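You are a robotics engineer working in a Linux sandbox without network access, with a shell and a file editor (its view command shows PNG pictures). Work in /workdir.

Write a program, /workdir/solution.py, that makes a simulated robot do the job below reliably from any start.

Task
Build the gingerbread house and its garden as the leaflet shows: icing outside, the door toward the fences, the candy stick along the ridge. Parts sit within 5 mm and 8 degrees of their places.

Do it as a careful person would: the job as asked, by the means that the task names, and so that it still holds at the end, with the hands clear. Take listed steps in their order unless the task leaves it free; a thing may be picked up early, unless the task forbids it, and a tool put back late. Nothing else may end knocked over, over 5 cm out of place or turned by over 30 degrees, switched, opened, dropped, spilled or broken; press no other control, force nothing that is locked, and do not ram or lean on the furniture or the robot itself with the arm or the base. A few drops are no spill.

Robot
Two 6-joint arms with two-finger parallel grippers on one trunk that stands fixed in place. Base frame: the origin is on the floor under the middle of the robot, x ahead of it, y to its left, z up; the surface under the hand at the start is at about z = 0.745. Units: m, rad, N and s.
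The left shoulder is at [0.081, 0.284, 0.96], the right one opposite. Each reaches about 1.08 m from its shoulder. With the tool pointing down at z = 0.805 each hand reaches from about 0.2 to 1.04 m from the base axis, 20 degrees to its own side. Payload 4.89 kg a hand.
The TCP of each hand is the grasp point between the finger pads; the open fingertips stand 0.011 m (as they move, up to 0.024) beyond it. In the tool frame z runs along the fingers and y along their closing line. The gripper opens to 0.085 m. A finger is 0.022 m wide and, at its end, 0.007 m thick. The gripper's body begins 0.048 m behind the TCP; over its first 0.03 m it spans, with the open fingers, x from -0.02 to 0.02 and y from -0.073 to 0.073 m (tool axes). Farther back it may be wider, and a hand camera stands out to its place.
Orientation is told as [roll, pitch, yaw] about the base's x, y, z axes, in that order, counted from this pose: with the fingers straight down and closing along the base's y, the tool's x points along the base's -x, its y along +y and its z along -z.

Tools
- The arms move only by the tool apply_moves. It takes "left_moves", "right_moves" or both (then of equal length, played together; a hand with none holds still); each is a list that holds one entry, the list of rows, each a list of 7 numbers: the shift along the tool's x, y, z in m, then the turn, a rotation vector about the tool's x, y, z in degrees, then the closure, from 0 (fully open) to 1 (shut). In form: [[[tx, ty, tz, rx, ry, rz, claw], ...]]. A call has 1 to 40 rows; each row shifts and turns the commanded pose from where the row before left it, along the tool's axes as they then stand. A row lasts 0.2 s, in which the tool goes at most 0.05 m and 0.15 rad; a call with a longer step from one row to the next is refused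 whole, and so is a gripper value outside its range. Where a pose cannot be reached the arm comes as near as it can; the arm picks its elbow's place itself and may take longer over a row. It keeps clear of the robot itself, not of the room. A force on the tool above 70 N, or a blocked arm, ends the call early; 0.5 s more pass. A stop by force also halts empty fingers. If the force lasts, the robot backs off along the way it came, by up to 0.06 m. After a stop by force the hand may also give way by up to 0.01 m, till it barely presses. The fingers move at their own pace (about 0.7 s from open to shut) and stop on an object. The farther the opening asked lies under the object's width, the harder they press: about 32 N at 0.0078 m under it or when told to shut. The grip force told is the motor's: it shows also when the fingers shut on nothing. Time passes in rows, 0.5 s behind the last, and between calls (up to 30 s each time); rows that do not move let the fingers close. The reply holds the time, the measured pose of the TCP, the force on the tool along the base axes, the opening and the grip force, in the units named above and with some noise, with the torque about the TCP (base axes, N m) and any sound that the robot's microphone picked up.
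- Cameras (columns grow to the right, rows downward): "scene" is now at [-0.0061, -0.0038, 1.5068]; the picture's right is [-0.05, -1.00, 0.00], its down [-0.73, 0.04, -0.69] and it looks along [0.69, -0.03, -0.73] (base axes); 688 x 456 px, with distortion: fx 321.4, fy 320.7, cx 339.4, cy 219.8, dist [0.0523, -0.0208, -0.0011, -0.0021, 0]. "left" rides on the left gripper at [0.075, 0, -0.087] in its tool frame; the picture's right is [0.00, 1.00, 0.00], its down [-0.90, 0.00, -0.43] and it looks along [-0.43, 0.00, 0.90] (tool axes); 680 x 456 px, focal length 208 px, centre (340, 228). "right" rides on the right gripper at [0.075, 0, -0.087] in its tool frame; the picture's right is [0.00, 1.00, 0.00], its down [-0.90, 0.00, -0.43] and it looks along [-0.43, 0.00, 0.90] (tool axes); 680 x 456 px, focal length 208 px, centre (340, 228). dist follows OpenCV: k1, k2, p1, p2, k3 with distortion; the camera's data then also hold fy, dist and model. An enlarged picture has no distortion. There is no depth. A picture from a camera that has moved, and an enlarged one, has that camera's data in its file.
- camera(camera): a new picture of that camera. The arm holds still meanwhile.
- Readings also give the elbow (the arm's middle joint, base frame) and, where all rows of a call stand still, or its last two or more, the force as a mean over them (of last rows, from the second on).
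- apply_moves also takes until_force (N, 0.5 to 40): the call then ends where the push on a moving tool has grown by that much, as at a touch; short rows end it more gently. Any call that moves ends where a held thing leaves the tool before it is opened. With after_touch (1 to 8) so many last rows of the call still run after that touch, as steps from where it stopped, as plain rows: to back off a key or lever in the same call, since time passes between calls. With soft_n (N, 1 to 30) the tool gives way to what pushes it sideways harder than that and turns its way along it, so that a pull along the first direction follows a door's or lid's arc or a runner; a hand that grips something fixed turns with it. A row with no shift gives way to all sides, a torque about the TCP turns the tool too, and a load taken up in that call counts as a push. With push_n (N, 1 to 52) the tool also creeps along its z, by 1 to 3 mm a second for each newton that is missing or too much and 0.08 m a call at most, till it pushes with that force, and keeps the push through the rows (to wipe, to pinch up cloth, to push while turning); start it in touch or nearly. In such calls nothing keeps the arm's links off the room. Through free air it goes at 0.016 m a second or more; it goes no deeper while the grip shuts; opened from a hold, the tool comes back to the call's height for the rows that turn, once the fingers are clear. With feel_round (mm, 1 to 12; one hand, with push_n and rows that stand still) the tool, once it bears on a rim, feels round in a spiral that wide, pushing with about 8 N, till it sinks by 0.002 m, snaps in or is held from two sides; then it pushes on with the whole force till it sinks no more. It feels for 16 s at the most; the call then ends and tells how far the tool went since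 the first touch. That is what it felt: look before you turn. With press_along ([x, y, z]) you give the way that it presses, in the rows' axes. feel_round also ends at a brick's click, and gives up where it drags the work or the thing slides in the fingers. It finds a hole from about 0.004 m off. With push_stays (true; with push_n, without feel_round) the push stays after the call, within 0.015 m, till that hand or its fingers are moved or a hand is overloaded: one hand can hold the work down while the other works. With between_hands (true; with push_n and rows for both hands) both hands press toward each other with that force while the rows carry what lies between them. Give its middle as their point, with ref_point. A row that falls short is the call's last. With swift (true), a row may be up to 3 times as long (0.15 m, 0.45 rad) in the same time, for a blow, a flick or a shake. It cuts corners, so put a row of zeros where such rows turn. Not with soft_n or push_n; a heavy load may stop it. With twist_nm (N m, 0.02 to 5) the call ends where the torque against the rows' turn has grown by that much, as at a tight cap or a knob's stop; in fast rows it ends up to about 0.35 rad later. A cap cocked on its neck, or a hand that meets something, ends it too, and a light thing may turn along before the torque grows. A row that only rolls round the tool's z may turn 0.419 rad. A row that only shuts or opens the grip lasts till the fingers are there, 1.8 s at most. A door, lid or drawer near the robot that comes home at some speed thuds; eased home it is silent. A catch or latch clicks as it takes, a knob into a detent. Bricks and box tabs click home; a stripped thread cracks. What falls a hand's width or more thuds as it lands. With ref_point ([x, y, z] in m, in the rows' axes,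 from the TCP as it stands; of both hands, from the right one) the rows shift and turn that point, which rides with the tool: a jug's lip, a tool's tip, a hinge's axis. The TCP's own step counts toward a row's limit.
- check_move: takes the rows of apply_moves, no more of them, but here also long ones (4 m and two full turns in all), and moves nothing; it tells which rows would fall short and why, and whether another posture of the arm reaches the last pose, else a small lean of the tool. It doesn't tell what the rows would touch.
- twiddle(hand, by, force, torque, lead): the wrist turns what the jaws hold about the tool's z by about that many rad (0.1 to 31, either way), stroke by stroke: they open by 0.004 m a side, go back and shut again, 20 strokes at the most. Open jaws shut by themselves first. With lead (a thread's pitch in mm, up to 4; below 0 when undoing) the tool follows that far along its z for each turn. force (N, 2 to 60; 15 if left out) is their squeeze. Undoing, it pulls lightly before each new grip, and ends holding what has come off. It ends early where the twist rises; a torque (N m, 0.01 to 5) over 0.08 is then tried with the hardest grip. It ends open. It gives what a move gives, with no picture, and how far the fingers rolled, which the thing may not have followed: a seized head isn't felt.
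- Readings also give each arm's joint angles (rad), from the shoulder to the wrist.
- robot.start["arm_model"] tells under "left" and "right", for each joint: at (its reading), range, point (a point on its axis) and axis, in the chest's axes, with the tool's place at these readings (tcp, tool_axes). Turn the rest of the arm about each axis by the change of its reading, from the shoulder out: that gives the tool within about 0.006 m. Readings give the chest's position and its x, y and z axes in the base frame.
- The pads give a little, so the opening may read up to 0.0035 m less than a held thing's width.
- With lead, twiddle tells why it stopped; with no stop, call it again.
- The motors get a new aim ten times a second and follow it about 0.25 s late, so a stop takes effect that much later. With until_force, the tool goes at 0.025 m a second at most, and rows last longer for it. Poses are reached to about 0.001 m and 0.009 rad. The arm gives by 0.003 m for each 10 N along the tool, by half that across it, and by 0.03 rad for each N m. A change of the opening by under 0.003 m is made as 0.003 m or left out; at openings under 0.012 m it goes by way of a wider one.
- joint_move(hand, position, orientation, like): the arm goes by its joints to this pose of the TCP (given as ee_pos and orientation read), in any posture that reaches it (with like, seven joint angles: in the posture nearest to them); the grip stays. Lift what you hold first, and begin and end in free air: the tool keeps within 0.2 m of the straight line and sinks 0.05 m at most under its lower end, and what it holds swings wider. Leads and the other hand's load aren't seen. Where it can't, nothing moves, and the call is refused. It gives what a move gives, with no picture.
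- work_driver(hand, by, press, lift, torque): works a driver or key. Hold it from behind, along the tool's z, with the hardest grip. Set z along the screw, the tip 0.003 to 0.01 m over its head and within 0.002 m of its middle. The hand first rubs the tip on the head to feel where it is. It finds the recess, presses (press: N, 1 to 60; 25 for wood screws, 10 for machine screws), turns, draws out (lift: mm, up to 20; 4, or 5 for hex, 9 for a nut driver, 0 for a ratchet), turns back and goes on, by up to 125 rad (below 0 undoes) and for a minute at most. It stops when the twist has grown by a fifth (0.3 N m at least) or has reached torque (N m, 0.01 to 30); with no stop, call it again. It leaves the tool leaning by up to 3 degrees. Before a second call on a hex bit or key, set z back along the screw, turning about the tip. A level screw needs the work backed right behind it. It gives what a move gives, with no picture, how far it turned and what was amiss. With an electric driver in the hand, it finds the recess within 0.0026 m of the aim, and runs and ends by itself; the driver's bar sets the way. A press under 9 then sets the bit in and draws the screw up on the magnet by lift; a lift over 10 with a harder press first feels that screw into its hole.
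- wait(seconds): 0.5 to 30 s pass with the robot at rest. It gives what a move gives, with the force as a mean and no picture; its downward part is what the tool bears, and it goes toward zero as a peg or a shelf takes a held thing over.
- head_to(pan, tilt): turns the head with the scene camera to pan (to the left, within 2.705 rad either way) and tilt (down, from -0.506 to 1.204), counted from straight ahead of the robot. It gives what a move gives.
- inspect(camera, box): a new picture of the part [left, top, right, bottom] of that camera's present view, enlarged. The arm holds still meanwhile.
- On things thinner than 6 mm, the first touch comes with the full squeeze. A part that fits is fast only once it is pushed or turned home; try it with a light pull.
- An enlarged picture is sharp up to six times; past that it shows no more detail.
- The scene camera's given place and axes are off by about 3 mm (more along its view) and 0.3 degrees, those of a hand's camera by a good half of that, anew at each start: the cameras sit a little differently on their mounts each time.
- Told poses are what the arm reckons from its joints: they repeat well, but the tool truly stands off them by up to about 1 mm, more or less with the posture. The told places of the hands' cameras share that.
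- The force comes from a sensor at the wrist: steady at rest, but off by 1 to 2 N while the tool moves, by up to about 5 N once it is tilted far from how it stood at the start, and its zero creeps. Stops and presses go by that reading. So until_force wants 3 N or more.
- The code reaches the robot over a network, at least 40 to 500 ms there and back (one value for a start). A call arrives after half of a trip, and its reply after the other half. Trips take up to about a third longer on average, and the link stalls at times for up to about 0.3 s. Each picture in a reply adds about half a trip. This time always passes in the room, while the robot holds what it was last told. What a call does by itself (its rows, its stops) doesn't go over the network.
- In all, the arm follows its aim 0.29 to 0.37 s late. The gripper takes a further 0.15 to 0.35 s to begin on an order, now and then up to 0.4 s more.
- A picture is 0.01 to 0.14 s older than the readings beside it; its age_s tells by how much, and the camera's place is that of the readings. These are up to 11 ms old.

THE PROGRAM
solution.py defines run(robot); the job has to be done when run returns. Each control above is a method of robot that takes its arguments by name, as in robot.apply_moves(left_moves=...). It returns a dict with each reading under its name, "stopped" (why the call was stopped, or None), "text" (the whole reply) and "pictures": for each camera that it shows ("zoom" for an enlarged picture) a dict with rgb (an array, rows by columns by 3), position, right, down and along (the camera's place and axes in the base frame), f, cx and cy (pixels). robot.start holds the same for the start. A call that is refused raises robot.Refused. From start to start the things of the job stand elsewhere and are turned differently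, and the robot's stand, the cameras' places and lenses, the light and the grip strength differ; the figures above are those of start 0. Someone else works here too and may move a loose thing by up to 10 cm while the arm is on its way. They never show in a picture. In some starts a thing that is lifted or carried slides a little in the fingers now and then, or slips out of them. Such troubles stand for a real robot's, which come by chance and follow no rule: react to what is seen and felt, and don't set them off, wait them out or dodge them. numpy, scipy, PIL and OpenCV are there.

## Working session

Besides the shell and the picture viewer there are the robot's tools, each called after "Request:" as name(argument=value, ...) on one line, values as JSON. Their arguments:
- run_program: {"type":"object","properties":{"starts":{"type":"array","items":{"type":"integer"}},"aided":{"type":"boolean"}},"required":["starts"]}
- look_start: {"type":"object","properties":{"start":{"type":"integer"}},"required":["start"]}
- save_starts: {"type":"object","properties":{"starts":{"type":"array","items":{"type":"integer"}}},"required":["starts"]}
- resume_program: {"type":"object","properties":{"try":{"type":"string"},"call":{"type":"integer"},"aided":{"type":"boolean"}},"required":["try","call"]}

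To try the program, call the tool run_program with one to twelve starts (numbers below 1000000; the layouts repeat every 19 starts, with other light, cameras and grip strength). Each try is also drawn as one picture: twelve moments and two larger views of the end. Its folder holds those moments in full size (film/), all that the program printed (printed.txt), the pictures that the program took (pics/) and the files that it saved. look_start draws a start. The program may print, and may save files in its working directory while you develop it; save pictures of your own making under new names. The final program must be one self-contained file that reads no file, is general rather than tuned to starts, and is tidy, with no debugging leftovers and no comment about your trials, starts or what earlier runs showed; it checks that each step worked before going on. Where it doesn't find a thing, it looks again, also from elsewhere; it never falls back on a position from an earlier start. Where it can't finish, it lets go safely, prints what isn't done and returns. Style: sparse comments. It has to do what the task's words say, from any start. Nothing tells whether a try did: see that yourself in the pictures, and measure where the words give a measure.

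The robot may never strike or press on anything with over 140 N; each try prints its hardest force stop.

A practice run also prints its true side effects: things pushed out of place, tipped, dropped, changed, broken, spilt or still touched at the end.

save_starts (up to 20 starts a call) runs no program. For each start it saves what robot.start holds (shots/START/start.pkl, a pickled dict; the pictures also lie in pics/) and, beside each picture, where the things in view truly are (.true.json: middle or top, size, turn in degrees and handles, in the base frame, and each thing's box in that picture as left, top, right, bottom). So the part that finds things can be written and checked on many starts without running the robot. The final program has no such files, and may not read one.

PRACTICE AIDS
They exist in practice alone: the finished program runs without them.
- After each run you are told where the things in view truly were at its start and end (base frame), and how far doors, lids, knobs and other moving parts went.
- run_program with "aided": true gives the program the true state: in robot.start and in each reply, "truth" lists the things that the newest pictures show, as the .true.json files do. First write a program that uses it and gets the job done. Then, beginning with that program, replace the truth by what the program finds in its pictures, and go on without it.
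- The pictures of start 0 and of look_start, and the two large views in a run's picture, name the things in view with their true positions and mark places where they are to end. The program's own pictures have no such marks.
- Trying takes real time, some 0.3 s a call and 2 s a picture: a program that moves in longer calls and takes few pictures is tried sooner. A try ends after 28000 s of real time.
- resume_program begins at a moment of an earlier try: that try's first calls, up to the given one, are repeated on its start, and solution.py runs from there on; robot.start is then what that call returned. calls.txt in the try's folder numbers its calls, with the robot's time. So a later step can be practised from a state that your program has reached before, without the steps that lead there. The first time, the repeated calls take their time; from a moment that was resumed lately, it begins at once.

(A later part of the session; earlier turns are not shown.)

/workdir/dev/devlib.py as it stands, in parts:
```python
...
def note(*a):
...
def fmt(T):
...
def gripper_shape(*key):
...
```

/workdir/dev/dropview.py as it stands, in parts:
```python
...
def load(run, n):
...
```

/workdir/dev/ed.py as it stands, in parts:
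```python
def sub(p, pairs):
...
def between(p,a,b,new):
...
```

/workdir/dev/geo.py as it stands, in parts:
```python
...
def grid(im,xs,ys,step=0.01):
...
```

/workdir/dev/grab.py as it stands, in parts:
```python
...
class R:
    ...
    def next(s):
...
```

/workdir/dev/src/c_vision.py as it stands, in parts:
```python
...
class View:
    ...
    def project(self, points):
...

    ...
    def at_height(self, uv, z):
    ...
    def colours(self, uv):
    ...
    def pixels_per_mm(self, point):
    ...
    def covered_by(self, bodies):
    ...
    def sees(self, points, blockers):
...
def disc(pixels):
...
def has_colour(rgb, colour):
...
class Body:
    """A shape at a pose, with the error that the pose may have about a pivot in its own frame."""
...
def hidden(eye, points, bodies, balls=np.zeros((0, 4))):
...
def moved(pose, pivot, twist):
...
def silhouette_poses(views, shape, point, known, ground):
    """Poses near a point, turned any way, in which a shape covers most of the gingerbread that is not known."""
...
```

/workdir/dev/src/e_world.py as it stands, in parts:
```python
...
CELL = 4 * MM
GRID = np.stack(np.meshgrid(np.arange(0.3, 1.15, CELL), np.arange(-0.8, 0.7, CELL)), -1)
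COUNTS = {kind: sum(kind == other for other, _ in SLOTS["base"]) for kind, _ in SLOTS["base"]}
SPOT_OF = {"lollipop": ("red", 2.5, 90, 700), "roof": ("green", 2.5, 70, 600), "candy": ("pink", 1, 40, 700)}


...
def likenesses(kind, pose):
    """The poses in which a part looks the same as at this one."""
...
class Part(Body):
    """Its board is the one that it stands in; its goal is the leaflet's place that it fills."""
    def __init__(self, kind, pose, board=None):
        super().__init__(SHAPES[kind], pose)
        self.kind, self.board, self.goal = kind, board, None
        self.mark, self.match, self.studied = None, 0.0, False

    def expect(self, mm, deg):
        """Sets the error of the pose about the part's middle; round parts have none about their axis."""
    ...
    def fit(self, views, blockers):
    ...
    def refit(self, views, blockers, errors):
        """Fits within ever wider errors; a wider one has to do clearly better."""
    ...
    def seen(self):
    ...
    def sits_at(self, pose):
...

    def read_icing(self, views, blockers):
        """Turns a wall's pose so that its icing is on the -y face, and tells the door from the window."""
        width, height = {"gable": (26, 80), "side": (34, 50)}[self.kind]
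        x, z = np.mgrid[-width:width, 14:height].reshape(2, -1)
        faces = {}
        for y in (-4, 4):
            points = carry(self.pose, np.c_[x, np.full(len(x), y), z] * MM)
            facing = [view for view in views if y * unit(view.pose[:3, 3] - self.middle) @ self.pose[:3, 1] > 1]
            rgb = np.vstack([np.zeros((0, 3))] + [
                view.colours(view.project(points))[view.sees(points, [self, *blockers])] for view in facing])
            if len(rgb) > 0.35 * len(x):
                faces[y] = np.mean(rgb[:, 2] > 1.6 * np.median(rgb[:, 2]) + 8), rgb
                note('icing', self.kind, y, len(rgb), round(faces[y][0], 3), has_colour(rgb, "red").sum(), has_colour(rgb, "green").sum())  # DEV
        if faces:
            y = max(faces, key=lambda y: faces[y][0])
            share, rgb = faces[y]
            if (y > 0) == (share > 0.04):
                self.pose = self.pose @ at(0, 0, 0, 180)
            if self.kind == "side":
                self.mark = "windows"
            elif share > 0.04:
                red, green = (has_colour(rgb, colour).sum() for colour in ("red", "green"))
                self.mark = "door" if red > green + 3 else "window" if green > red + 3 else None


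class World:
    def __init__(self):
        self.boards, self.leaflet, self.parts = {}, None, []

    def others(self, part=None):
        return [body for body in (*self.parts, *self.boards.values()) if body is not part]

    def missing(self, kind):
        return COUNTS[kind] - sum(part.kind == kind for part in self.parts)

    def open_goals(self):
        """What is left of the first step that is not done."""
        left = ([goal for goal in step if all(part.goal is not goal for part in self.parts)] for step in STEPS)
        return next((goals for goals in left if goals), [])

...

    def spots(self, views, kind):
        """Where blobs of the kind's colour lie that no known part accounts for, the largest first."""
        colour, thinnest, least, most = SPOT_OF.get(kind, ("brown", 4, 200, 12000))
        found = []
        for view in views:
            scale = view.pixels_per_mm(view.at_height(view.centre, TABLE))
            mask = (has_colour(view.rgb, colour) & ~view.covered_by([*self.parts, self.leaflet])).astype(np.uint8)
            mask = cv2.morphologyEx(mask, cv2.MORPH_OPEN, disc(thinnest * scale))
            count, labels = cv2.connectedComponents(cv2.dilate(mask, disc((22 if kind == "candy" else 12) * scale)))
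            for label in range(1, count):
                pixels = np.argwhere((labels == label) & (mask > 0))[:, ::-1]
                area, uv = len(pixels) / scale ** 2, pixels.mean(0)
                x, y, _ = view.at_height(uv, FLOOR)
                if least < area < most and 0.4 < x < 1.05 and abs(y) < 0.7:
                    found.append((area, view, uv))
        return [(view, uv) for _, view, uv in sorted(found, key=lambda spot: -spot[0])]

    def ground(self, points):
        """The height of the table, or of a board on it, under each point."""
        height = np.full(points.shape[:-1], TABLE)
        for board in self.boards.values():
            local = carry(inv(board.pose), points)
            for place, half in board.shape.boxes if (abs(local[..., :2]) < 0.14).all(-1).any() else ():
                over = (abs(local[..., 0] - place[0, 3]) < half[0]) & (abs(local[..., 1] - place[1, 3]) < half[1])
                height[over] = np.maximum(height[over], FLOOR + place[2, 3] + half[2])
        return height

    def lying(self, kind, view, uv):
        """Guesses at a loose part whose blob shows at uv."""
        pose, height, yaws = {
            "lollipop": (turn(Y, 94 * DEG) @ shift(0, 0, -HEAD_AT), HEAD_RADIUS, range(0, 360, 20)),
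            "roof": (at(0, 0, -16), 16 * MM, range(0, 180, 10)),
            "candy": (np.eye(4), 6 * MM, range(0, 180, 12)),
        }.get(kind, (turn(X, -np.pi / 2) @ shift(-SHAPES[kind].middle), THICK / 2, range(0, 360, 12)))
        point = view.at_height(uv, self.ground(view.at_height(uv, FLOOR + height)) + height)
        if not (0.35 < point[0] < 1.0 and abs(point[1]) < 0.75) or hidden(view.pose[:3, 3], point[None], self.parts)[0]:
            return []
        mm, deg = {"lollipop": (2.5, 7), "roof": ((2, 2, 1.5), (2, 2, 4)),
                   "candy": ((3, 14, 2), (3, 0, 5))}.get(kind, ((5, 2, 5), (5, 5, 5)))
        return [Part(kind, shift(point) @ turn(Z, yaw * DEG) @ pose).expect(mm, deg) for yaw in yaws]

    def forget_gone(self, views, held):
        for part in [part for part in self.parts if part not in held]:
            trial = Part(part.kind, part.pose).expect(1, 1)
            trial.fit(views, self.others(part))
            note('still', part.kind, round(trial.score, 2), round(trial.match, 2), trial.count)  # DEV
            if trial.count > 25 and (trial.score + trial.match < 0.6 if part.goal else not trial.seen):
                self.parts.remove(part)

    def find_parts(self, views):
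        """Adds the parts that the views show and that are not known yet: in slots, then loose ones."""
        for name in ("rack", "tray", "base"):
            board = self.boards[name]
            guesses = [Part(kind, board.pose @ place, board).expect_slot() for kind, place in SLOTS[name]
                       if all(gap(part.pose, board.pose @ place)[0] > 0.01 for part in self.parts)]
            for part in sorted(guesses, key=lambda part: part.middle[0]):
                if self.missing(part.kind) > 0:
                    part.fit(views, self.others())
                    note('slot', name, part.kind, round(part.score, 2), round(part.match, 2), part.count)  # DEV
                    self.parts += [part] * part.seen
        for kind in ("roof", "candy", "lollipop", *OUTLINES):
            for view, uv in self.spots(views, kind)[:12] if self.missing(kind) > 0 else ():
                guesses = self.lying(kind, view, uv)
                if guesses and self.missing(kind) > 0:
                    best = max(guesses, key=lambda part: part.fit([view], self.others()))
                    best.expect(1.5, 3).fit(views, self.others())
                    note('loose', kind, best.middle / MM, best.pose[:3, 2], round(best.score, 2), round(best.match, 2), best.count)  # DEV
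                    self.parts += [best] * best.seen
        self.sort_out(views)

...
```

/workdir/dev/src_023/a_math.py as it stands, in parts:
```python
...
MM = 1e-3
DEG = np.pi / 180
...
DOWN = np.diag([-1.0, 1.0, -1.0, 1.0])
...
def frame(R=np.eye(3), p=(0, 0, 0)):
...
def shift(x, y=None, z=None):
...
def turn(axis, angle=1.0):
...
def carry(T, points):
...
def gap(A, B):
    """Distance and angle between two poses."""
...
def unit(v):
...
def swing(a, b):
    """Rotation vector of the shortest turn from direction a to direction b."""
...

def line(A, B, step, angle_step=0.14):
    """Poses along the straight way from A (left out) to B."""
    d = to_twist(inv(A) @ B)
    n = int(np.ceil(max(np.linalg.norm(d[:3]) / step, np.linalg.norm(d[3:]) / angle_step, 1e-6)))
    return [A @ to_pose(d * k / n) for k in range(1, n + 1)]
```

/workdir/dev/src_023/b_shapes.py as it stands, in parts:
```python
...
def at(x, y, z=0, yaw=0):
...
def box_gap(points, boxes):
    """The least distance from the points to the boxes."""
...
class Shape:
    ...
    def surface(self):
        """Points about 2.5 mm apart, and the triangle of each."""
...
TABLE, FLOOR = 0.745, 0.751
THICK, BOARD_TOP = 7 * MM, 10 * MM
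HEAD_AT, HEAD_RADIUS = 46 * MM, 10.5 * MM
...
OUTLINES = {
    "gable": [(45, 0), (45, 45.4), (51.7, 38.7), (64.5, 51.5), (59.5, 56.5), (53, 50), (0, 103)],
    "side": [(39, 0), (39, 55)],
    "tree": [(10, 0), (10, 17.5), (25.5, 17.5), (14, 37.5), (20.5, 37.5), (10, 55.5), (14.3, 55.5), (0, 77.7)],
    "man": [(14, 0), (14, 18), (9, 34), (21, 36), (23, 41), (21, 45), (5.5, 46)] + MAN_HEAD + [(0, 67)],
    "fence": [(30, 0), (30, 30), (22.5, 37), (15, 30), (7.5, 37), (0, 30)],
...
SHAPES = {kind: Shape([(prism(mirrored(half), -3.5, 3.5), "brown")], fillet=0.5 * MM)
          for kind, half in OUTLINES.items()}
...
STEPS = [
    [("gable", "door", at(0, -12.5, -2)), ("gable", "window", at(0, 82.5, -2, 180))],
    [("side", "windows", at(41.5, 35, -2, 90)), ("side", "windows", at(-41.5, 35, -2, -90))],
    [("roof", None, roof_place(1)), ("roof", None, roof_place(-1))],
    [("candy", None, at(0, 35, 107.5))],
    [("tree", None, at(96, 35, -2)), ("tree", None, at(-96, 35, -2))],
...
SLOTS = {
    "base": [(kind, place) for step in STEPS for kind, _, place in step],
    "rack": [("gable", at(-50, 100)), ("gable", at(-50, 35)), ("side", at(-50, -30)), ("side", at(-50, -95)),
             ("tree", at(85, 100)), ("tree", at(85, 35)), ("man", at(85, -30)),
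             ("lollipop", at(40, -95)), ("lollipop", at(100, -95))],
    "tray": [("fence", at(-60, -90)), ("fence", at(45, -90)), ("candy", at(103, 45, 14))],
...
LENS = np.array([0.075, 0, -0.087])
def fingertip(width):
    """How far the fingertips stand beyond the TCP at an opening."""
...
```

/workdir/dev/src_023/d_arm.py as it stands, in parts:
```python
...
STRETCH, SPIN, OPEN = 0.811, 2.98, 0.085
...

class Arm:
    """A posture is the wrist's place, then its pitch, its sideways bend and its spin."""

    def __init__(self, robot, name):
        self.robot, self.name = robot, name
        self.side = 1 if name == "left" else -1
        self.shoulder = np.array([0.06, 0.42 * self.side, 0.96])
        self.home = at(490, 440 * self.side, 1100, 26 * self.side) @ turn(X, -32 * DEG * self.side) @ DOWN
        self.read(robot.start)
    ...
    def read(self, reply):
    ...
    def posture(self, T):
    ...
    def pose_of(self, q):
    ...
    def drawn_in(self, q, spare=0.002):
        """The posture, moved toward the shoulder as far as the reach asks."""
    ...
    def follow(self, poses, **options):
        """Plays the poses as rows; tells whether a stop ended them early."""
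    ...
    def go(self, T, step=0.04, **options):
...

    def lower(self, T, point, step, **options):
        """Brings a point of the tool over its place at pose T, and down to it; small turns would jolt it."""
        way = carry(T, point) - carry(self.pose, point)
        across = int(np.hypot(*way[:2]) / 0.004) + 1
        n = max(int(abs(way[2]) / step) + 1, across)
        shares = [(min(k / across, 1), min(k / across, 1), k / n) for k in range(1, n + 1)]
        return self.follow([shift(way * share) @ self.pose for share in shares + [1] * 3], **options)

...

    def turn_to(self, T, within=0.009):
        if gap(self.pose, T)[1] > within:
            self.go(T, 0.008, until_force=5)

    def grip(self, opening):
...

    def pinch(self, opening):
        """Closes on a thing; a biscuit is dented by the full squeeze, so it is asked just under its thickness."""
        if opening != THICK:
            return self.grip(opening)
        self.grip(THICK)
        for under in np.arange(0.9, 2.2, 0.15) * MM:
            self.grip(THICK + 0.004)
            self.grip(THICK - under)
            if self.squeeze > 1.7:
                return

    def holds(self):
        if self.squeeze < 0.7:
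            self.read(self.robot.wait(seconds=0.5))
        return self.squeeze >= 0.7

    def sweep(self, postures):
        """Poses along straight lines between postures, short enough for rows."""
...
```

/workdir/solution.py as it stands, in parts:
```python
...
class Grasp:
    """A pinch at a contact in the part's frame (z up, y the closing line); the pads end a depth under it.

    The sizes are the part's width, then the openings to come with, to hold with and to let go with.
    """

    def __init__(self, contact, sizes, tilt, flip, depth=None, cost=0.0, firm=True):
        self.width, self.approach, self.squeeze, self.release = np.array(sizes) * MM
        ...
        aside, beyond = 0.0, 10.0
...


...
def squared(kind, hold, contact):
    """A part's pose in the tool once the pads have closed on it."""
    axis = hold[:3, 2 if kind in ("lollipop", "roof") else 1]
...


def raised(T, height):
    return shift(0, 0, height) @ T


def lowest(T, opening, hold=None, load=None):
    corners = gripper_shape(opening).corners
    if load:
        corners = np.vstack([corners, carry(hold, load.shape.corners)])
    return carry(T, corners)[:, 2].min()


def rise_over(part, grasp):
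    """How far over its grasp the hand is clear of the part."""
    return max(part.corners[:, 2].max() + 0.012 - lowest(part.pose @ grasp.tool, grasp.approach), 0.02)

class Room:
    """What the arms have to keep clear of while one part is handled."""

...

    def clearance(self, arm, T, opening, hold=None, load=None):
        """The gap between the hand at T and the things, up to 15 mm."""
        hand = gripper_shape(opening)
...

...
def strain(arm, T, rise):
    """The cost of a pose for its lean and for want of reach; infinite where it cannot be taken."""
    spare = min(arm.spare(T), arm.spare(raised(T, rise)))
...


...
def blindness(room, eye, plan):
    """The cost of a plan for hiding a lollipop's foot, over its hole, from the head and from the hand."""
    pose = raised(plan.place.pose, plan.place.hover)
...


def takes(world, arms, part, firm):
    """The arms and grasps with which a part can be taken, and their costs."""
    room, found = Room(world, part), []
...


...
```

```bash
cd /workdir; cat > dev/src/f_plan.py <<'EOF'


# ---------------------------------------------------------------- grasps and ways

FLIPS = (0, 180)


class Grasp:
    """A pinch at a contact in the part's frame (z up, y the closing line); the pads end a depth under it.

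    The sizes are the part's width, then the openings to come with, to hold with and to let go with.
    With a force, the hold is tightened till it has that force. Only a firm grasp serves for building.
    """

    def __init__(self, contact, sizes, tilt, flip, depth=None, cost=0.0, firm=True, force=None):
        self.width, self.approach, self.squeeze, self.release = np.array(sizes) * MM
        self.contact, self.cost, self.firm, self.force = contact[:3, 3], cost, firm, force
        aside, beyond = 0.0, 10.0
        if depth is not None:
            lean = abs(tilt) * DEG
            aside = (11 - depth / np.sqrt(2)) * min(abs(tilt) / 45, 1)
            beyond = (depth - (11 - aside) * np.sin(lean)) / np.cos(lean)
        tip = at(-np.sign(tilt) * aside, 0, fingertip(self.width) / MM - beyond)
        self.tool = contact @ turn(Y, tilt * DEG) @ tip @ DOWN @ turn(Z, flip * DEG)


def face_grasps(kind):
    height = {"gable": 78, "side": 43, "tree": 56, "man": 55, "fence": 29}[kind]
    return [Grasp(at(x, 0, height), (7, 24, 6.1, release), tilt, flip, None, abs(x) / 10 + abs(tilt) / 15 + cost, force=1.7)
            for x in {"side": (0, -12, 12), "fence": (0, -10, 10)}.get(kind, (0,))
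            for tilt in (0, -15, 15, -30, 30, -42, 42) for flip in FLIPS for release, cost in ((16, 0), (11, 1))]


def edge_grasps(kind):
    """Pinches across a plate that lies; leaning, they can also stand it up."""
    leaning, upright = (0, -30, 30, -45, 45, -55, 55), (0, -25, 25)
    pinches = {
        "side": [(0, z, 0, 78, leaning) for z in (15, 27.5, 40)] + [(x, 27.5, 90, 55, upright) for x in (0, -16, 16)],
        "fence": [(0, 17, 0, 60, leaning), (0, 27, 0, 60, leaning)] + [(x, 18.5, 90, 37, upright) for x in (0, -15, 15)],
        "tree": [(0, 37.5, 0, 41, leaning), (0, 55.5, 0, 28.6, leaning), (0, 17.5, 0, 51, upright)],
        "man": [(0, 41, 0, 46, leaning), (0, 57.5, 0, 21, (45, 55)), (0, 9, 0, 28, upright)],
        "roof": [(0, z, 0, 73, leaning) for z in (0, -25, 25)],
        "gable": [(side * (out + 5.7) / np.sqrt(2), (out - 5.7) / np.sqrt(2), -45 * side, 7, (tilt,))
                  for side in (1, -1) for tilt, out in ((0, 84.8), (-30, 81.5), (35, 79.5), (45, 79.8), (55, 78.7))],
    }[kind]
    plate = at(0, 0, 3.5) @ turn(X, np.pi / 2) if kind == "roof" else np.eye(4)
    found = []
    for x, z, angle, width, tilts in pinches:
        for face in (1, -1):
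            contact = plate @ at(x, 0, z) @ turn(Y, -angle * DEG) @ frame(np.c_[Z, face * X, face * Y])
            for room in {min(12, 85 - width), 7}:
                cost = np.hypot(x, z - 30 * (kind != "roof")) / 15 + (12 - room) / 5
                sizes = width, width + room, width - 0.9, width + room
                found += [Grasp(contact, sizes, tilt, flip, 2.4, cost, False, 10 if kind == "gable" else 4)
                          for tilt in tilts for flip in FLIPS]
    return found


def lollipop_grasps(pose):
    head = at(0, 0, 46)
    if pose[2, 2] > 0.85:
        return [Grasp(head @ at(0, 0, 0, yaw), (21, 34, 15, 30), tilt, flip, 8, tilt / 20)
                for yaw in range(0, 360, 30) for tilt in (0, 20, 40) for flip in FLIPS]
    # On a lying lollipop, x runs along the stick toward its end.
    head = head @ turn(Z, np.arctan2(pose[2, 1], pose[2, 0])) @ turn(Y, np.pi / 2)
    firm = [Grasp(head, (21, approach, 15, 30), tilt, flip, depth, (34 - approach) / 6 + (8 - depth) / 2)
            for tilt in (-35, -45, -55) for flip in FLIPS for approach in (34, 28) for depth in (8, 6.5)]
    light = [Grasp(head @ turn(X, roll * DEG), (21, approach, 15, 28), tilt, flip, depth,
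                   abs(roll) / 15 + (7 - depth) / 3 + (34 - approach) / 6, False)
             for roll, depth in ((0, 7), (0, 4.5), (9, 4), (-9, 4), (16, 2.5), (-16, 2.5))
             for tilt in ((0, -20, 20, 45) if depth > 4 else (0, -25, 25)) for flip in FLIPS for approach in (34, 27)]
    askew = [Grasp(head @ at(0, 0, 0, yaw), (24, 32, 18, 30), tilt, flip, 5, 3, False)
             for yaw in (-40, -20, 20, 40) for tilt in (0, -25, 25, -45, 45) for flip in FLIPS]
    stick = [Grasp(head @ at(x, 0) @ turn(X, roll * DEG), (5, 13, 2, 12), tilt, flip, 3.5, 3 + abs(roll) / 15, False)
             for x in (25, 33, 41) for roll in (0, 20, -20) for tilt in (0, -30, 30) for flip in FLIPS]
    ends = [Grasp(head @ at(17, y, 0, 90), (58, 65, 53, 64), tilt, flip, depth, 4 + abs(y) / 6 + (5 - depth) / 3, False)
            for y, tilt in ((0, 0), (-6, 0), (6, 0), (0, -40), (0, 40)) for depth in (5, 2.5) for flip in FLIPS]
    return firm + light + askew + stick + ends


def grasps(part):
    if part.kind == "lollipop":
        return lollipop_grasps(part.pose)
    if part.kind == "candy":
        top = turn(Y, np.arctan2(part.pose[2, 0], part.pose[2, 2]))
        return [Grasp(top @ at(0, y, 0, 90), (12, 24, 9, 20), tilt, flip, 3 + abs(tilt) / 15, abs(y) / 5 + abs(tilt) / 10)
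                for y in (0, -10, 10, -25, 25, -40, 40) for tilt in (0, -15, 15, -30, 30) for flip in FLIPS]
    if part.kind == "roof":
        return edge_grasps("roof") + [
            Grasp(at(0, 0, 14, yaw), (15.3, 28, 11, 23), tilt, flip, 5.3, abs(tilt) / 10 + cost)
            for yaw, tilts, cost in ((90, (0,), 0), (0, (0, -15, 15, -30, 30, -45, 45), 1))
            for tilt in tilts for flip in FLIPS]
    return face_grasps(part.kind) + edge_grasps(part.kind)


def squared(kind, hold, contact):
    """A part's pose in the tool once the pads have closed on it."""
    axis = hold[:3, 2 if kind in ("lollipop", "roof") else 1]
    flat = np.sign(axis[1]) * Y if abs(axis[1]) > 0.8 else unit(axis * (1, 0, 1)) if abs(axis[1]) < 0.45 else axis
    point = carry(hold, contact)
    return shift(point * (1, 0, 1)) @ turn(swing(axis, flat)) @ shift(-point) @ hold


def rise_over(part, grasp):
    """How far back from its grasp the hand is clear of the part."""
    lowest = carry(part.pose @ grasp.tool, gripper_shape(grasp.approach).corners)[:, 2].min()
    return float(np.clip(part.corners[:, 2].max() + 0.012 - lowest, 0.02, 0.06))


def cells(points):
    return tuple(np.clip(((points[:, :2] - GRID[0, 0]) / CELL).astype(int)[:, ::-1], 0, np.array(GRID.shape[:2]) - 1).T)


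class Room:
    """What the arms have to keep clear of while one part is handled."""

    def __init__(self, world, part=None):
        self.world, self.parts = world, [other for other in world.parts if other is not part]
        self.points = self.points_of(self.parts)
        self.boxes = [(board.pose @ place, half) for board in world.boards.values() for place, half in board.shape.boxes]
        self.leaflet = [(world.leaflet.pose @ place, half + 0.012) for place, half in world.leaflet.shape.boxes]
        self.top = self.points[:, 2].max(initial=FLOOR + 0.105)

    @staticmethod
    def points_of(parts):
        return np.vstack([np.zeros((0, 3))] + [carry(part.pose, part.shape.surface[0]) for part in parts])

    @cached_property
    def skyline(self):
        """The height of the highest thing within 2 cm of each cell of the grid."""
        heights = np.full(GRID.shape[:2], FLOOR + BOARD_TOP)
        np.maximum.at(heights, cells(self.points), self.points[:, 2])
        return cv2.dilate(heights, disc(0.04 / CELL))

    def vacant(self, part, place):
        points = self.points_of([other for other in self.parts if not (place.final and other.goal)])
        return box_gap(points, [(place.pose @ shift(part.shape.middle), part.shape.half)]) > 1.5 * MM * (not place.final)

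    def clearance(self, arm, T, opening, hold=None, load=None):
        """The gap between the hand at T and the things, up to 15 mm."""
        hand = gripper_shape(opening)
        boxes = hand.boxes + ([(hold @ shift(load.shape.middle), load.shape.half)] if load else [])
        corners = carry(T, hand.corners)
        if load:
            corners = np.vstack([corners, carry(T @ hold, load.shape.surface[0][::10])])
        low, high = corners.min(0) - 0.015, corners.max(0) + 0.015
        near = self.points[((self.points > low) & (self.points < high)).all(1)]
        balls = arm.balls(T)
        gaps = [0.015, box_gap(carry(inv(T), near), boxes), box_gap(corners, self.leaflet),
                box_gap(balls[:, :3], self.leaflet) - 0.05, balls[:, 2].min() - 0.05 - TABLE - 0.015]
        if min(gaps) > 0 and balls[:, 2].min() < self.top + 0.065 and len(self.points):
            gaps.append(np.linalg.norm(self.points[::5, None] - balls[-16:, :3], axis=2).min() - 0.055)
        if min(gaps) > 0 and low[2] < FLOOR + 0.014:
            skin = carry(T, hand.surface[0])
            skin = np.vstack([skin, corners[:len(hand.corners)]])
            skin = skin[skin[:, 2] < FLOOR + 0.03]
            gaps += [box_gap(skin, self.boxes), skin[:, 2].min(initial=1) - TABLE]
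        return min(gaps)

    def aloft(self, arm, q, opening, hold=None, load=None, low=False):
        """The posture, raised till the hand and its load are over everything, or if low, over what is under them."""
        hand = gripper_shape(opening)
        points = np.vstack([hand.corners, hand.surface[0][::30], carry(hold, load.shape.surface[0][::10])]
                           if load else [hand.corners])
        points = carry(arm.pose_of(q), points)
        lack = ((self.skyline[cells(points)] if low else self.top) + 0.022 - points[:, 2]).max()
        return arm.drawn_in(q + np.r_[0, 0, max(lack, 0), 0, 0, 0])

    def free(self, arm, poses, *carried):
        return all(arm.spare(T) > -0.004 and self.clearance(arm, T, *carried) > 0.5 * MM for T in poses)

    def route(self, arm, start, end, opening, hold=None, load=None):
        """Rows from one pose to another: up, across and down; a load is kept low. None if there is no way."""
        def column(q, top):
            rises = np.linspace(0, top[2] - q[2], int((top[2] - q[2]) / 0.02) + 2)
            return [arm.drawn_in(q + np.r_[0, 0, rise, 0, 0, 0], 0) for rise in rises]

        a, b, carried = arm.posture(start), arm.posture(end), (opening, hold, load)
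        for low, inward in ((True, 0), (False, 0), (False, 0.08), (False, 0.2))[not load:]:
            count = int(max(np.linalg.norm(b[:3] - a[:3]) / 0.025, np.linalg.norm(b[3:] - a[3:]) / 0.12)) + 2 if low else 7
            across = np.array([self.aloft(arm, a + (b - a) * t - np.r_[inward * np.sin(np.pi * t), [0] * 5], *carried, low)
                               for t in np.linspace(0, 1, count)])
            if low:
                heights = maximum_filter1d(across[:, 2], 3)
                across[:, 2] = np.minimum(np.maximum.accumulate(heights), np.maximum.accumulate(heights[::-1])[::-1])
            across = [arm.drawn_in(q) for q in across]
            down = column(b, across[-1])[::-1]
            if not self.free(arm, arm.sweep(down)[::-1], *carried):
                return None
            if self.free(arm, arm.sweep(across), *carried):
                return arm.sweep(column(a, across[0]) + across + down) + [end]
        return None

    def reaches(self, arm, T, opening, distance):
        """Whether the empty hand can come to a pose from its home, and leave it."""
        out = backed(T, distance)
        return self.free(arm, line(out, T, 0.015), opening) and self.route(arm, arm.home, out, opening)


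class Place:
    """A pose for a part on a board: in a slot of some depth, or laid down. It is final if the leaflet shows it."""

    def __init__(self, board, local, slot, final=False):
        self.board, self.local, self.final = board, local, final
        self.depth = BOARD_TOP - min(local[2, 3], 0) if slot else 0.0
        self.hover = self.depth + 0.006 if slot else 0.014

    @property
    def pose(self):
        return self.board.pose @ self.local


def final_places(world, part, goals):
    return [Place(world.boards["base"], T, kind not in ("roof", "candy"), True)
            for kind, mark, place in goals if (kind, mark) == (part.kind, part.mark) for T in likenesses(kind, place)]


def rests(world, part, awkward):
    """Places where a part can wait to be taken anew; from the awkward ones it cannot go straight to the house."""
    kind, boards = part.kind, world.boards
    slots = [(boards[name], T @ at(0, 0, 0, yaw), OUTLINES[other][0][0]) for name in ("rack", "tray")
             for other, T in SLOTS[name] if other in OUTLINES for yaw in FLIPS]
    if kind == "lollipop" and not awkward:
        roll = np.arctan2(part.pose[2, 1], part.pose[2, 0])
        lying = [turn(Y, tilt * DEG) @ turn(Z, np.pi - roll) @ shift(0, 0, -HEAD_AT) for tilt in (96, 106)]
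        spots = [("rack", x, y) for x in (-70, 0, 70) for y in (-62.5, 2.5, 67.5)]
        spots += [("tray", x, y) for x in (-60, 20) for y in (-20, 50)]
        return [Place(boards[name], at(x, y, 10.5, yaw) @ at(-4, 0) @ T, False)
                for name, x, y in spots for yaw in (55, 90, 125, 235, 270, 305) for T in lying]
    if kind == "candy" and not awkward:
        top = turn(Y, -np.arctan2(part.pose[2, 0], part.pose[2, 2]))
        return [Place(boards["tray"], at(103, 45, 14, yaw) @ top, False) for yaw in FLIPS]
    if kind == "roof" and not awkward:
        return [Place(boards["tray"], at(x, y, 0, yaw + flip), False) for flip in FLIPS
                for x, y, yaw in ((-77, 45, 0), (28, 45, 0), (-30, -20, 90), (-30, 70, 90))]
    if kind == "roof":
        return [Place(board, T @ at(0, 3.5, 65) @ turn(X, np.pi / 2) @ at(0, 0, 0, flip), True)
                for board, T, half in slots if half > 37 for flip in FLIPS]
    if kind in OUTLINES and not awkward:
        return [Place(board, T, True) for board, T, half in slots if half >= OUTLINES[kind][0][0]]
    spots = [("base", x, y, 13.5) for x in (-60, 0, 60) for y in (-40, 35)]
    spots += [("tray", x, y, 3.5) for x in (-60, 15) for y in (-10, 60)]
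    return [Place(boards[name], at(x, y, z, yaw) @ turn(X, face * np.pi / 2) @ shift(-part.shape.middle), False)
            for name, x, y, z in spots for yaw in range(0, 360, 45) for face in (1, -1) if kind in OUTLINES]


class Plan:
    def __init__(self, arm, part, grasp, place, cost):
        self.arm, self.part, self.grasp, self.place, self.cost = arm, part, grasp, place, cost


def cheapest(plans):
    return min(filter(None, plans), key=lambda plan: plan.cost, default=None)


def crowding(gap_size):
    return np.inf if gap_size < 0.7 * MM else 3 * max(1 - gap_size / (5 * MM), 0) ** 2


class Planner:
    """Chooses arms, grasps and places. Its mishaps are poses of the tool at which a step has failed."""

    def __init__(self, world, arms, eye):
        self.world, self.arms, self.eye, self.mishaps = world, arms, eye, []

    def strain(self, arm, T, rise):
        """The cost of a pose for its lean and for want of reach; infinite where it cannot be taken."""
        lean = np.arccos(np.clip(-T[2, 2], -1, 1))
        spare = min(arm.spare(T), arm.spare(raised(T, rise))) if lean < 66 * DEG else -1
        if spare < 0:
            return np.inf
        failed = sum(np.less(gap(T, mishap), (0.07, 0.17)).all() for mishap in self.mishaps)
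        return (lean / (35 * DEG)) ** 2 + 2 * max(1 - spare / 0.02, 0) + 5 * failed

    def blindness(self, room, plan):
        """The cost of a plan for hiding a lollipop's foot, over its hole, from the head and from the hand."""
        pose = raised(plan.place.pose, plan.place.hover)
        T, foot = pose @ plan.grasp.tool, carry(pose, np.array([[0, 0, -0.001]]))
        bodies = [*room.parts, Body(plan.part.shape, pose), Body(gripper_shape(0.02, False), T)]
        return 1.5 * hidden(self.eye, foot, bodies, plan.arm.balls(T))[0] + 2.5 * hidden(carry(T, LENS), foot, bodies)[0]

    def takes(self, room, part, firm):
        """The arms and grasps with which a part can be taken, and their costs."""
        found = []
        for grasp in grasps(part):
            T = part.pose @ grasp.tool
            for arm in self.arms if grasp.firm or not firm else ():
                cost = grasp.cost + self.strain(arm, T, rise_over(part, grasp))
                if cost < np.inf:
                    found.append((arm, grasp, cost + crowding(room.clearance(arm, T, grasp.approach))))
        return [take for take in found if take[2] < np.inf]

    def move(self, room, part, takes, places):
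        """The cheapest of the takes together with one of the places, with free routes."""
        plans = []
        drafts = [Plan(arm, part, grasp, place, cost + self.strain(arm, place.pose @ grasp.tool, place.hover))
                  for place in places if takes and room.vacant(part, place)
                  for arm, grasp, cost in takes if grasp.firm or not place.final]
        for plan in sorted(drafts, key=lambda plan: plan.cost):
            if plan.cost == np.inf or len(plans) >= 8 and plan.cost > sorted(p.cost for p in plans)[3]:
                break
            plan.cost += crowding(room.clearance(plan.arm, plan.place.pose @ plan.grasp.tool, plan.grasp.release))
            if plan.cost < np.inf:
                if part.kind == "lollipop" and plan.place.depth:
                    plan.cost += self.blindness(room, plan)
                plans.append(plan)
        for plan in sorted(plans, key=lambda plan: plan.cost)[:12]:
            arm, grasp = plan.arm, plan.grasp
            pick, put = part.pose @ grasp.tool, plan.place.pose @ grasp.tool
            if (room.route(arm, pick, raised(put, plan.place.hover), grasp.width, inv(grasp.tool), part)
                    and room.reaches(arm, put, grasp.release, 0.03)
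                    and (arm.load and grasp is arm.grasp or room.reaches(arm, pick, grasp.approach, 0.03))):
                return plan
        return None

    def way(self, room, part, places, moves, takes=None):
        """The first move of a cheap way to one of the places in so many moves."""
        takes = takes or self.takes(room, part, moves == 1 and all(place.final for place in places))
        if moves == 1 or not takes:
            return self.move(room, part, takes, places)
        ranked, plans, start = [], [], part.pose
        some = sorted(takes, key=lambda take: take[2])[::len(takes) // 60 + 1]
        for rest in rests(self.world, part, moves == 3):
            ease = min(cost + self.strain(arm, rest.pose @ grasp.tool, rest.hover) for arm, grasp, cost in some)
            ranked.append((ease + 3 * gap(rest.pose, start)[0], rest))
        for ease, rest in sorted(ranked, key=lambda entry: entry[0]):
            first = ease < np.inf and len(plans) < 5 and self.move(room, part, takes, [rest])
            if first:
                part.pose = rest.pose
                second = self.way(room, part, places, moves - 1)
                part.pose = start
                if second:
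                    first.cost += second.cost + 2
                    plans.append(first)
        return cheapest(plans)

    def onward(self, parts, goals):
        """The next move for one of the parts: toward its goal if that is open, else off the base."""
        best = None
        for moves in (1, 2, 3):
            for part in parts:
                held = [(arm, arm.grasp, 0.0) for arm in self.arms if arm.load is part]
                places = final_places(self.world, part, goals)
                if places or moves == 1:
                    room = Room(self.world, part)
                    best = cheapest([best, self.way(room, part, places or rests(self.world, part, False), moves, held)])
            if best and best.cost < 10 * moves:
                break
        return best

    def clearing(self, part, goals):
        """A move that takes a neighbour out of the way of a part that cannot be moved."""
        world = self.world
        spots = [part.middle] + [place.pose[:3, 3] for place in final_places(world, part, goals)]
        near = {other: np.linalg.norm(spots - other.middle, axis=1).min() for other in world.parts
                if other is not part and not (other.goal and other.kind in ("gable", "side", "roof"))}
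        for other in sorted(near, key=near.get)[:4]:
            world.parts.remove(other)
            helps = self.onward([part], goals)
            world.parts.append(other)
            far = [rest for rest in rests(world, other, False) if gap(rest.pose, part.pose)[0] > 0.12]
            plan = helps and self.way(Room(world, other), other, far, 1)
            if plan:
                return plan
        return None
EOF
cat > /tmp/e1.py <<'EOF'
exec(open('/workdir/dev/ed.py').read())
sub('a_math.py',[('''def line(A, B''','''def raised(T, height):
    return shift(0, 0, height) @ T


def way_out(T):
    """The direction nearest to upward in which a tool's fingers slide off what is between them."""
    return unit(Z - T[2, 1] * T[:3, 1])


def backed(T, distance):
    return shift(way_out(T) * distance) @ T


def line(A, B''')])
between('d_arm.py','    def lower(self','    def turn_to(','''    def lower(self, T, point, step, up=Z, **options):
        """Brings a point of the tool over its place at pose T, and down to it; small turns would jolt it."""
        way = carry(T, point) - carry(self.pose, point)
        down = (way @ up) * up
        across = int(np.linalg.norm(way - down) / 0.004) + 1
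        n = max(int(np.linalg.norm(down) / step) + 1, across)
        shifts = [(way - down) * min(k / across, 1) + down * min(k / n, 1) for k in range(1, n + 4)]
        return self.follow([shift(by) @ self.pose for by in shifts], **options)

    def rise(self, height, step=0.004, up=Z):
        return self.go(self.pose_of(self.drawn_in(self.posture(shift(up * height) @ self.pose), 0)), step)

''')
between('d_arm.py','    def pinch(self','    def holds(','''    def pinch(self, grasp):
        """Closes on a part. A biscuit is dented by the full squeeze, so the grip on it is tightened by steps."""
        self.grip(grasp.width if grasp.force else grasp.squeeze)
        for k in range(9 if grasp.force else 0):
            self.grip(min(grasp.width + 0.004, OPEN))
            self.grip(grasp.squeeze - (0.12 * k + 0.03 * k ** 2) * MM)
            if self.squeeze > grasp.force:
                return

''')
sub('d_arm.py',[('''class Arm:''','''class Mishap(Trouble):
    """A step failed that may work when it is done another way."""


class Arm:''')])
sub('e_world.py',[
("        self.mark, self.match, self.studied = None, 0.0, False","        self.mark, self.match, self.studied, self.plain = None, 0.0, False, kind in (\"gable\", \"side\")"),
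("        self.boards, self.leaflet, self.parts = {}, None, []","        self.boards, self.leaflet, self.parts, self.last_seen = {}, None, [], {}"),
("""    def open_goals(self):""",'''    def forget(self, part):
        self.parts.remove(part)
        self.last_seen[part.kind] = part.pose

    def strays(self):
        """The parts that are on the base but not in their places."""
        base = self.boards["base"]
        return [part for part in self.parts
                if not part.goal and (abs(carry(inv(base.pose), part.middle)) < base.shape.half + Z).all()]

    def open_goals(self):'''),
("                self.parts.remove(part)\n\n    def find_parts","                self.forget(part)\n\n    def find_parts"),
])
between('e_world.py','    def read_icing(','class World:','''    def read_icing(self, views, blockers):
        """Turns a wall's pose to have its icing upright on the -y face, and tells the door from the window."""
        width, height = {"gable": (26, 80), "side": (34, 50)}[self.kind]
        x, z = np.mgrid[-width:width, 14:height].reshape(2, -1)
        faces = {}
        for y in (-4, 4):
            points = carry(self.pose, np.c_[x, np.full(len(x), y), z] * MM)
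            shown = [(view, view.sees(points, [self, *blockers])) for view in views
                     if y * unit(view.pose[:3, 3] - self.middle) @ self.pose[:3, 1] > 1]
            if sum(seen.sum() for _, seen in shown) > 0.35 * len(x):
                rgb = np.vstack([view.colours(view.project(points))[seen] for view, seen in shown])
                icing = rgb[:, 2] > 1.6 * np.median(rgb[:, 2]) + 8
                faces[y] = icing.mean(), rgb, np.concatenate([z[seen] for _, seen in shown])[icing]
                note('icing', self.kind, y, len(rgb), round(faces[y][0], 3), has_colour(rgb, "red").sum(), has_colour(rgb, "green").sum(), icing.any() and round(faces[y][2].mean(), 1))  # DEV
        if not faces:
            return
        y = max(faces, key=lambda y: faces[y][0])
        share, rgb, heights = faces[y]
        if (y > 0) == (share > 0.04):
            self.pose = self.pose @ at(0, 0, 0, 180)
        if self.kind == "side":
            self.mark, self.plain = "windows", share < 0.04
            if not self.plain and heights.mean() < 27.5:
                self.pose = self.pose @ HEAD_OVER_HEELS
        elif share > 0.04:
            red, green = (has_colour(rgb, colour).sum() for colour in ("red", "green"))
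            self.mark = "door" if red > green + 3 else "window" if green > red + 3 else None
            self.plain = not self.mark


''')
sub('e_world.py',[('''SPOT_OF = {"lollipop": ("red", 2.5, 90, 700), "roof": ("green", 2.5, 70, 600), "candy": ("pink", 1, 40, 700)}
''','''HEAD_OVER_HEELS = at(0, 0, 55) @ turn(Y, np.pi)

# The colours that give loose parts away; for each, the least width of a blob and its least and most area in mm.
GIVEAWAYS = [("roof", "green"), ("lollipop", "red"), ("candy", "pink")] + [(kind, "brown") for kind in (*OUTLINES, "roof")]
BLOBS = {"red": (2.5, 90, 700), "green": (2.5, 70, 600), "pink": (1, 40, 700), "brown": (4, 200, 12000)}
''')])
between('e_world.py','    def spots(self','    def ground(self','''    def spots(self, views, colour):
        """Blobs of a colour that no known part accounts for, the largest first."""
        (thinnest, least, most), found = BLOBS[colour], []
        for view in views:
            scale = view.pixels_per_mm(view.at_height(view.centre, TABLE))
            mask = (has_colour(view.rgb, colour) & ~view.covered_by([*self.parts, self.leaflet])).astype(np.uint8)
            mask = cv2.morphologyEx(mask, cv2.MORPH_OPEN, disc(thinnest * scale))
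            count, labels = cv2.connectedComponents(cv2.dilate(mask, disc((22 if colour == "pink" else 10) * scale)))
            for label in range(1, count):
                pixels = np.argwhere((labels == label) & (mask > 0))[:, ::-1]
                area, point = len(pixels) / scale ** 2, view.at_height(pixels.mean(0), FLOOR + 0.01)
                point = view.at_height(pixels.mean(0), self.ground(point[None])[0] + (0.016 if colour == "green" else 0.01))
                if least < area < most and 0.44 < point[0] < 1.05 and abs(point[1]) < 0.7:
                    found.append((area, view, point))
        return [(view, point) for _, view, point in sorted(found, key=lambda spot: -spot[0])]

''')
between('e_world.py','    def lying(self','    def forget_gone(','''    def guesses(self, kind, colour, views, point, known):
        """Poses that a loose part may have whose blob is at a point."""
        if colour == "brown":
            poses, error = silhouette_poses(views, SHAPES[kind], point, known, self.ground), (1.5, 3)
        else:
            lying, error = {
                "lollipop": (turn(Y, 94 * DEG) @ shift(0, 0, -HEAD_AT), (2.5, 7)),
                "roof": (at(0, 0, -16), ((2, 2, 1.5), (2, 2, 4))),
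                "candy": (np.eye(4), ((3, 14, 4), (4, 0, 5)))}[kind]
            pitches = (0, -30, -60, 25) if kind == "lollipop" and len(views) > 1 else (0,)
            yaws = range(0, 360, 20) if kind == "lollipop" else range(0, 180, 10)
            poses = [shift(point) @ turn(Z, yaw * DEG) @ turn(Y, pitch * DEG) @ lying for yaw in yaws for pitch in pitches]
        return [Part(kind, pose).expect(*error) for pose in poses]

    def rethink(self, part, views):
        """Fits a part afresh that has been fitted poorly."""
        colour = {"lollipop": "red", "candy": "pink"}.get(part.kind, "brown")
        known, blockers = [other for other in self.parts if other is not part], self.others(part)
        guesses = self.guesses(part.kind, colour, views, (part.pose @ part.pivot)[:3, 3], known)
        best = max(guesses, key=lambda guess: guess.fit(views, blockers))
        best.refit(views, blockers, [best.expect(*error).error for error in ((1, 1.5), (3.5, 6))])
        note('  rethink', part.kind, round(part.score, 2), round(part.match, 2), '->', round(best.score, 2), round(best.match, 2), fmt(inv(part.pose) @ best.pose))  # DEV
        if best.score + best.match > part.score + part.match + 0.05:
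            part.pose, part.score, part.match, part.count = best.pose, best.score, best.match, best.count
            part.plain = part.kind in ("gable", "side")

''')
between('e_world.py','        for kind in ("roof", "candy", "lollipop", *OUTLINES):',None,'''        for kind, colour in GIVEAWAYS:
            tried = []
            for view, point in self.spots(views, colour) if self.missing(kind) > 0 else ():
                if (self.missing(kind) > 0 and len(tried) < (5 if colour == "brown" else 12)
                        and not (colour == "brown" and any(np.linalg.norm(point - other) < 0.02 for other in tried))
                        and not hidden(view.pose[:3, 3], point[None], self.parts)[0]):
                    tried.append(point)
                    used = views if colour == "brown" else [view]
                    guesses = self.guesses(kind, colour, used, point, self.parts)
                    best = max(guesses, key=lambda part: part.fit(used, self.others()))
                    best.expect(1.5, 3).fit(views, self.others())
                    note('loose', kind, colour, point / MM, best.middle / MM, best.pose[:3, 2], round(best.score, 2), round(best.match, 2), best.count)  # DEV
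                    self.parts += [best] * (best.seen and (colour != "brown" or best.score > 0.58))
        self.sort_out(views)

    def sort_out(self, views):
        """Reads the walls' icing, and notes which of the leaflet's places are filled."""
        for part in self.parts:
            if part.plain:
                part.read_icing(views, self.others(part))
            if part.plain and part.kind == "side":
                upright = self.last_seen.get("side", np.eye(4)) if abs(part.pose[2, 1]) > 0.7 else part.pose @ turn(swing(
                    part.pose[2, :3], Z) * -1)
                part.pose = min(part.pose, part.pose @ HEAD_OVER_HEELS, key=lambda T: gap(T, upright)[1])
        for part in self.parts:
            if part.kind == "gable" and part.plain:
                taken = [other.mark for other in self.parts if other.kind == "gable" and not other.plain]
                part.mark = {"door": "window", "window": "door"}[taken[0]] if taken else None
            part.goal = next((goal for step in STEPS for goal in step if goal[:2] == (part.kind, part.mark)
                              and part.sits_at(self.boards["base"].pose @ goal[2])), None)
''')
sub('e_world.py',[('''                upright = self.last_seen.get("side", np.eye(4)) if abs(part.pose[2, 1]) > 0.7 else part.pose @ turn(swing(
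                    part.pose[2, :3], Z) * -1)
                part.pose = min(part.pose, part.pose @ HEAD_OVER_HEELS, key=lambda T: gap(T, upright)[1])
''','''                before = self.last_seen.get("side", part.pose)
                part.pose = max(part.pose, part.pose @ HEAD_OVER_HEELS, key=lambda T: T[2, 2] + T[:3, 0] @ before[:3, 0] / 2)
''')])
EOF
python3 /tmp/e1.py
```

```text
(no output)
```

```bash
cd /workdir; ls dev dev/src; wc -l dev/src/*.py; cat dev/mk.sh; cat dev/ed.py
```

```text
dev:
boards.pkl
devlib.py
drop.py
dropview.py
ed.py
ex3.py
ex4.py
ex5.py
ex6.py
ex7.py
ex8.py
ex9.py
ex_lib.py
exbase.py
geo.py
grab.py
lg.sh
mk.sh
mont.py
replay.py
src
src_015
src_020
src_023
t.py
t10.py
t11.py
t12.py
t13.py
t14.py
t15.py
t16.py
t2.py
t20.py
t21.py
t22.py
t23.py
t24.py
t25.py
t26.py
t3.py
t4.py
t5.py
t6.py
t7.py
t8.py
t9.py
world0.pkl
world1.pkl
world10.pkl
world11.pkl
world2.pkl
world3.pkl
world4.pkl
world5.pkl
world6.pkl
world7.pkl
world8.pkl
world9.pkl

dev/src:
a_math.py
b_shapes.py
c_vision.py
d_arm.py
e_world.py
f_plan.py
g_build.py
   87 dev/src/a_math.py
  225 dev/src/b_shapes.py
  377 dev/src/c_vision.py
  155 dev/src/d_arm.py
  314 dev/src/e_world.py
  365 dev/src/f_plan.py
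  351 dev/src/g_build.py
 1874 total
cd /workdir; cat dev/src/*.py dev/devlib.py $1 > solution.py; python3 -c "import solution"

def sub(p, pairs):
    p='/workdir/dev/src/'+p; s=open(p).read()
    for a,b in pairs:
        assert s.count(a)==1,(p,a,s.count(a))
        s=s.replace(a,b)
    open(p,'w').write(s)
def between(p,a,b,new):
    p='/workdir/dev/src/'+p; s=open(p).read(); assert s.count(a)==1,(a,s.count(a)); i=s.index(a); j=s.index(b,i+1) if b else len(s)
    open(p,'w').write(s[:i]+new+s[j:])
```

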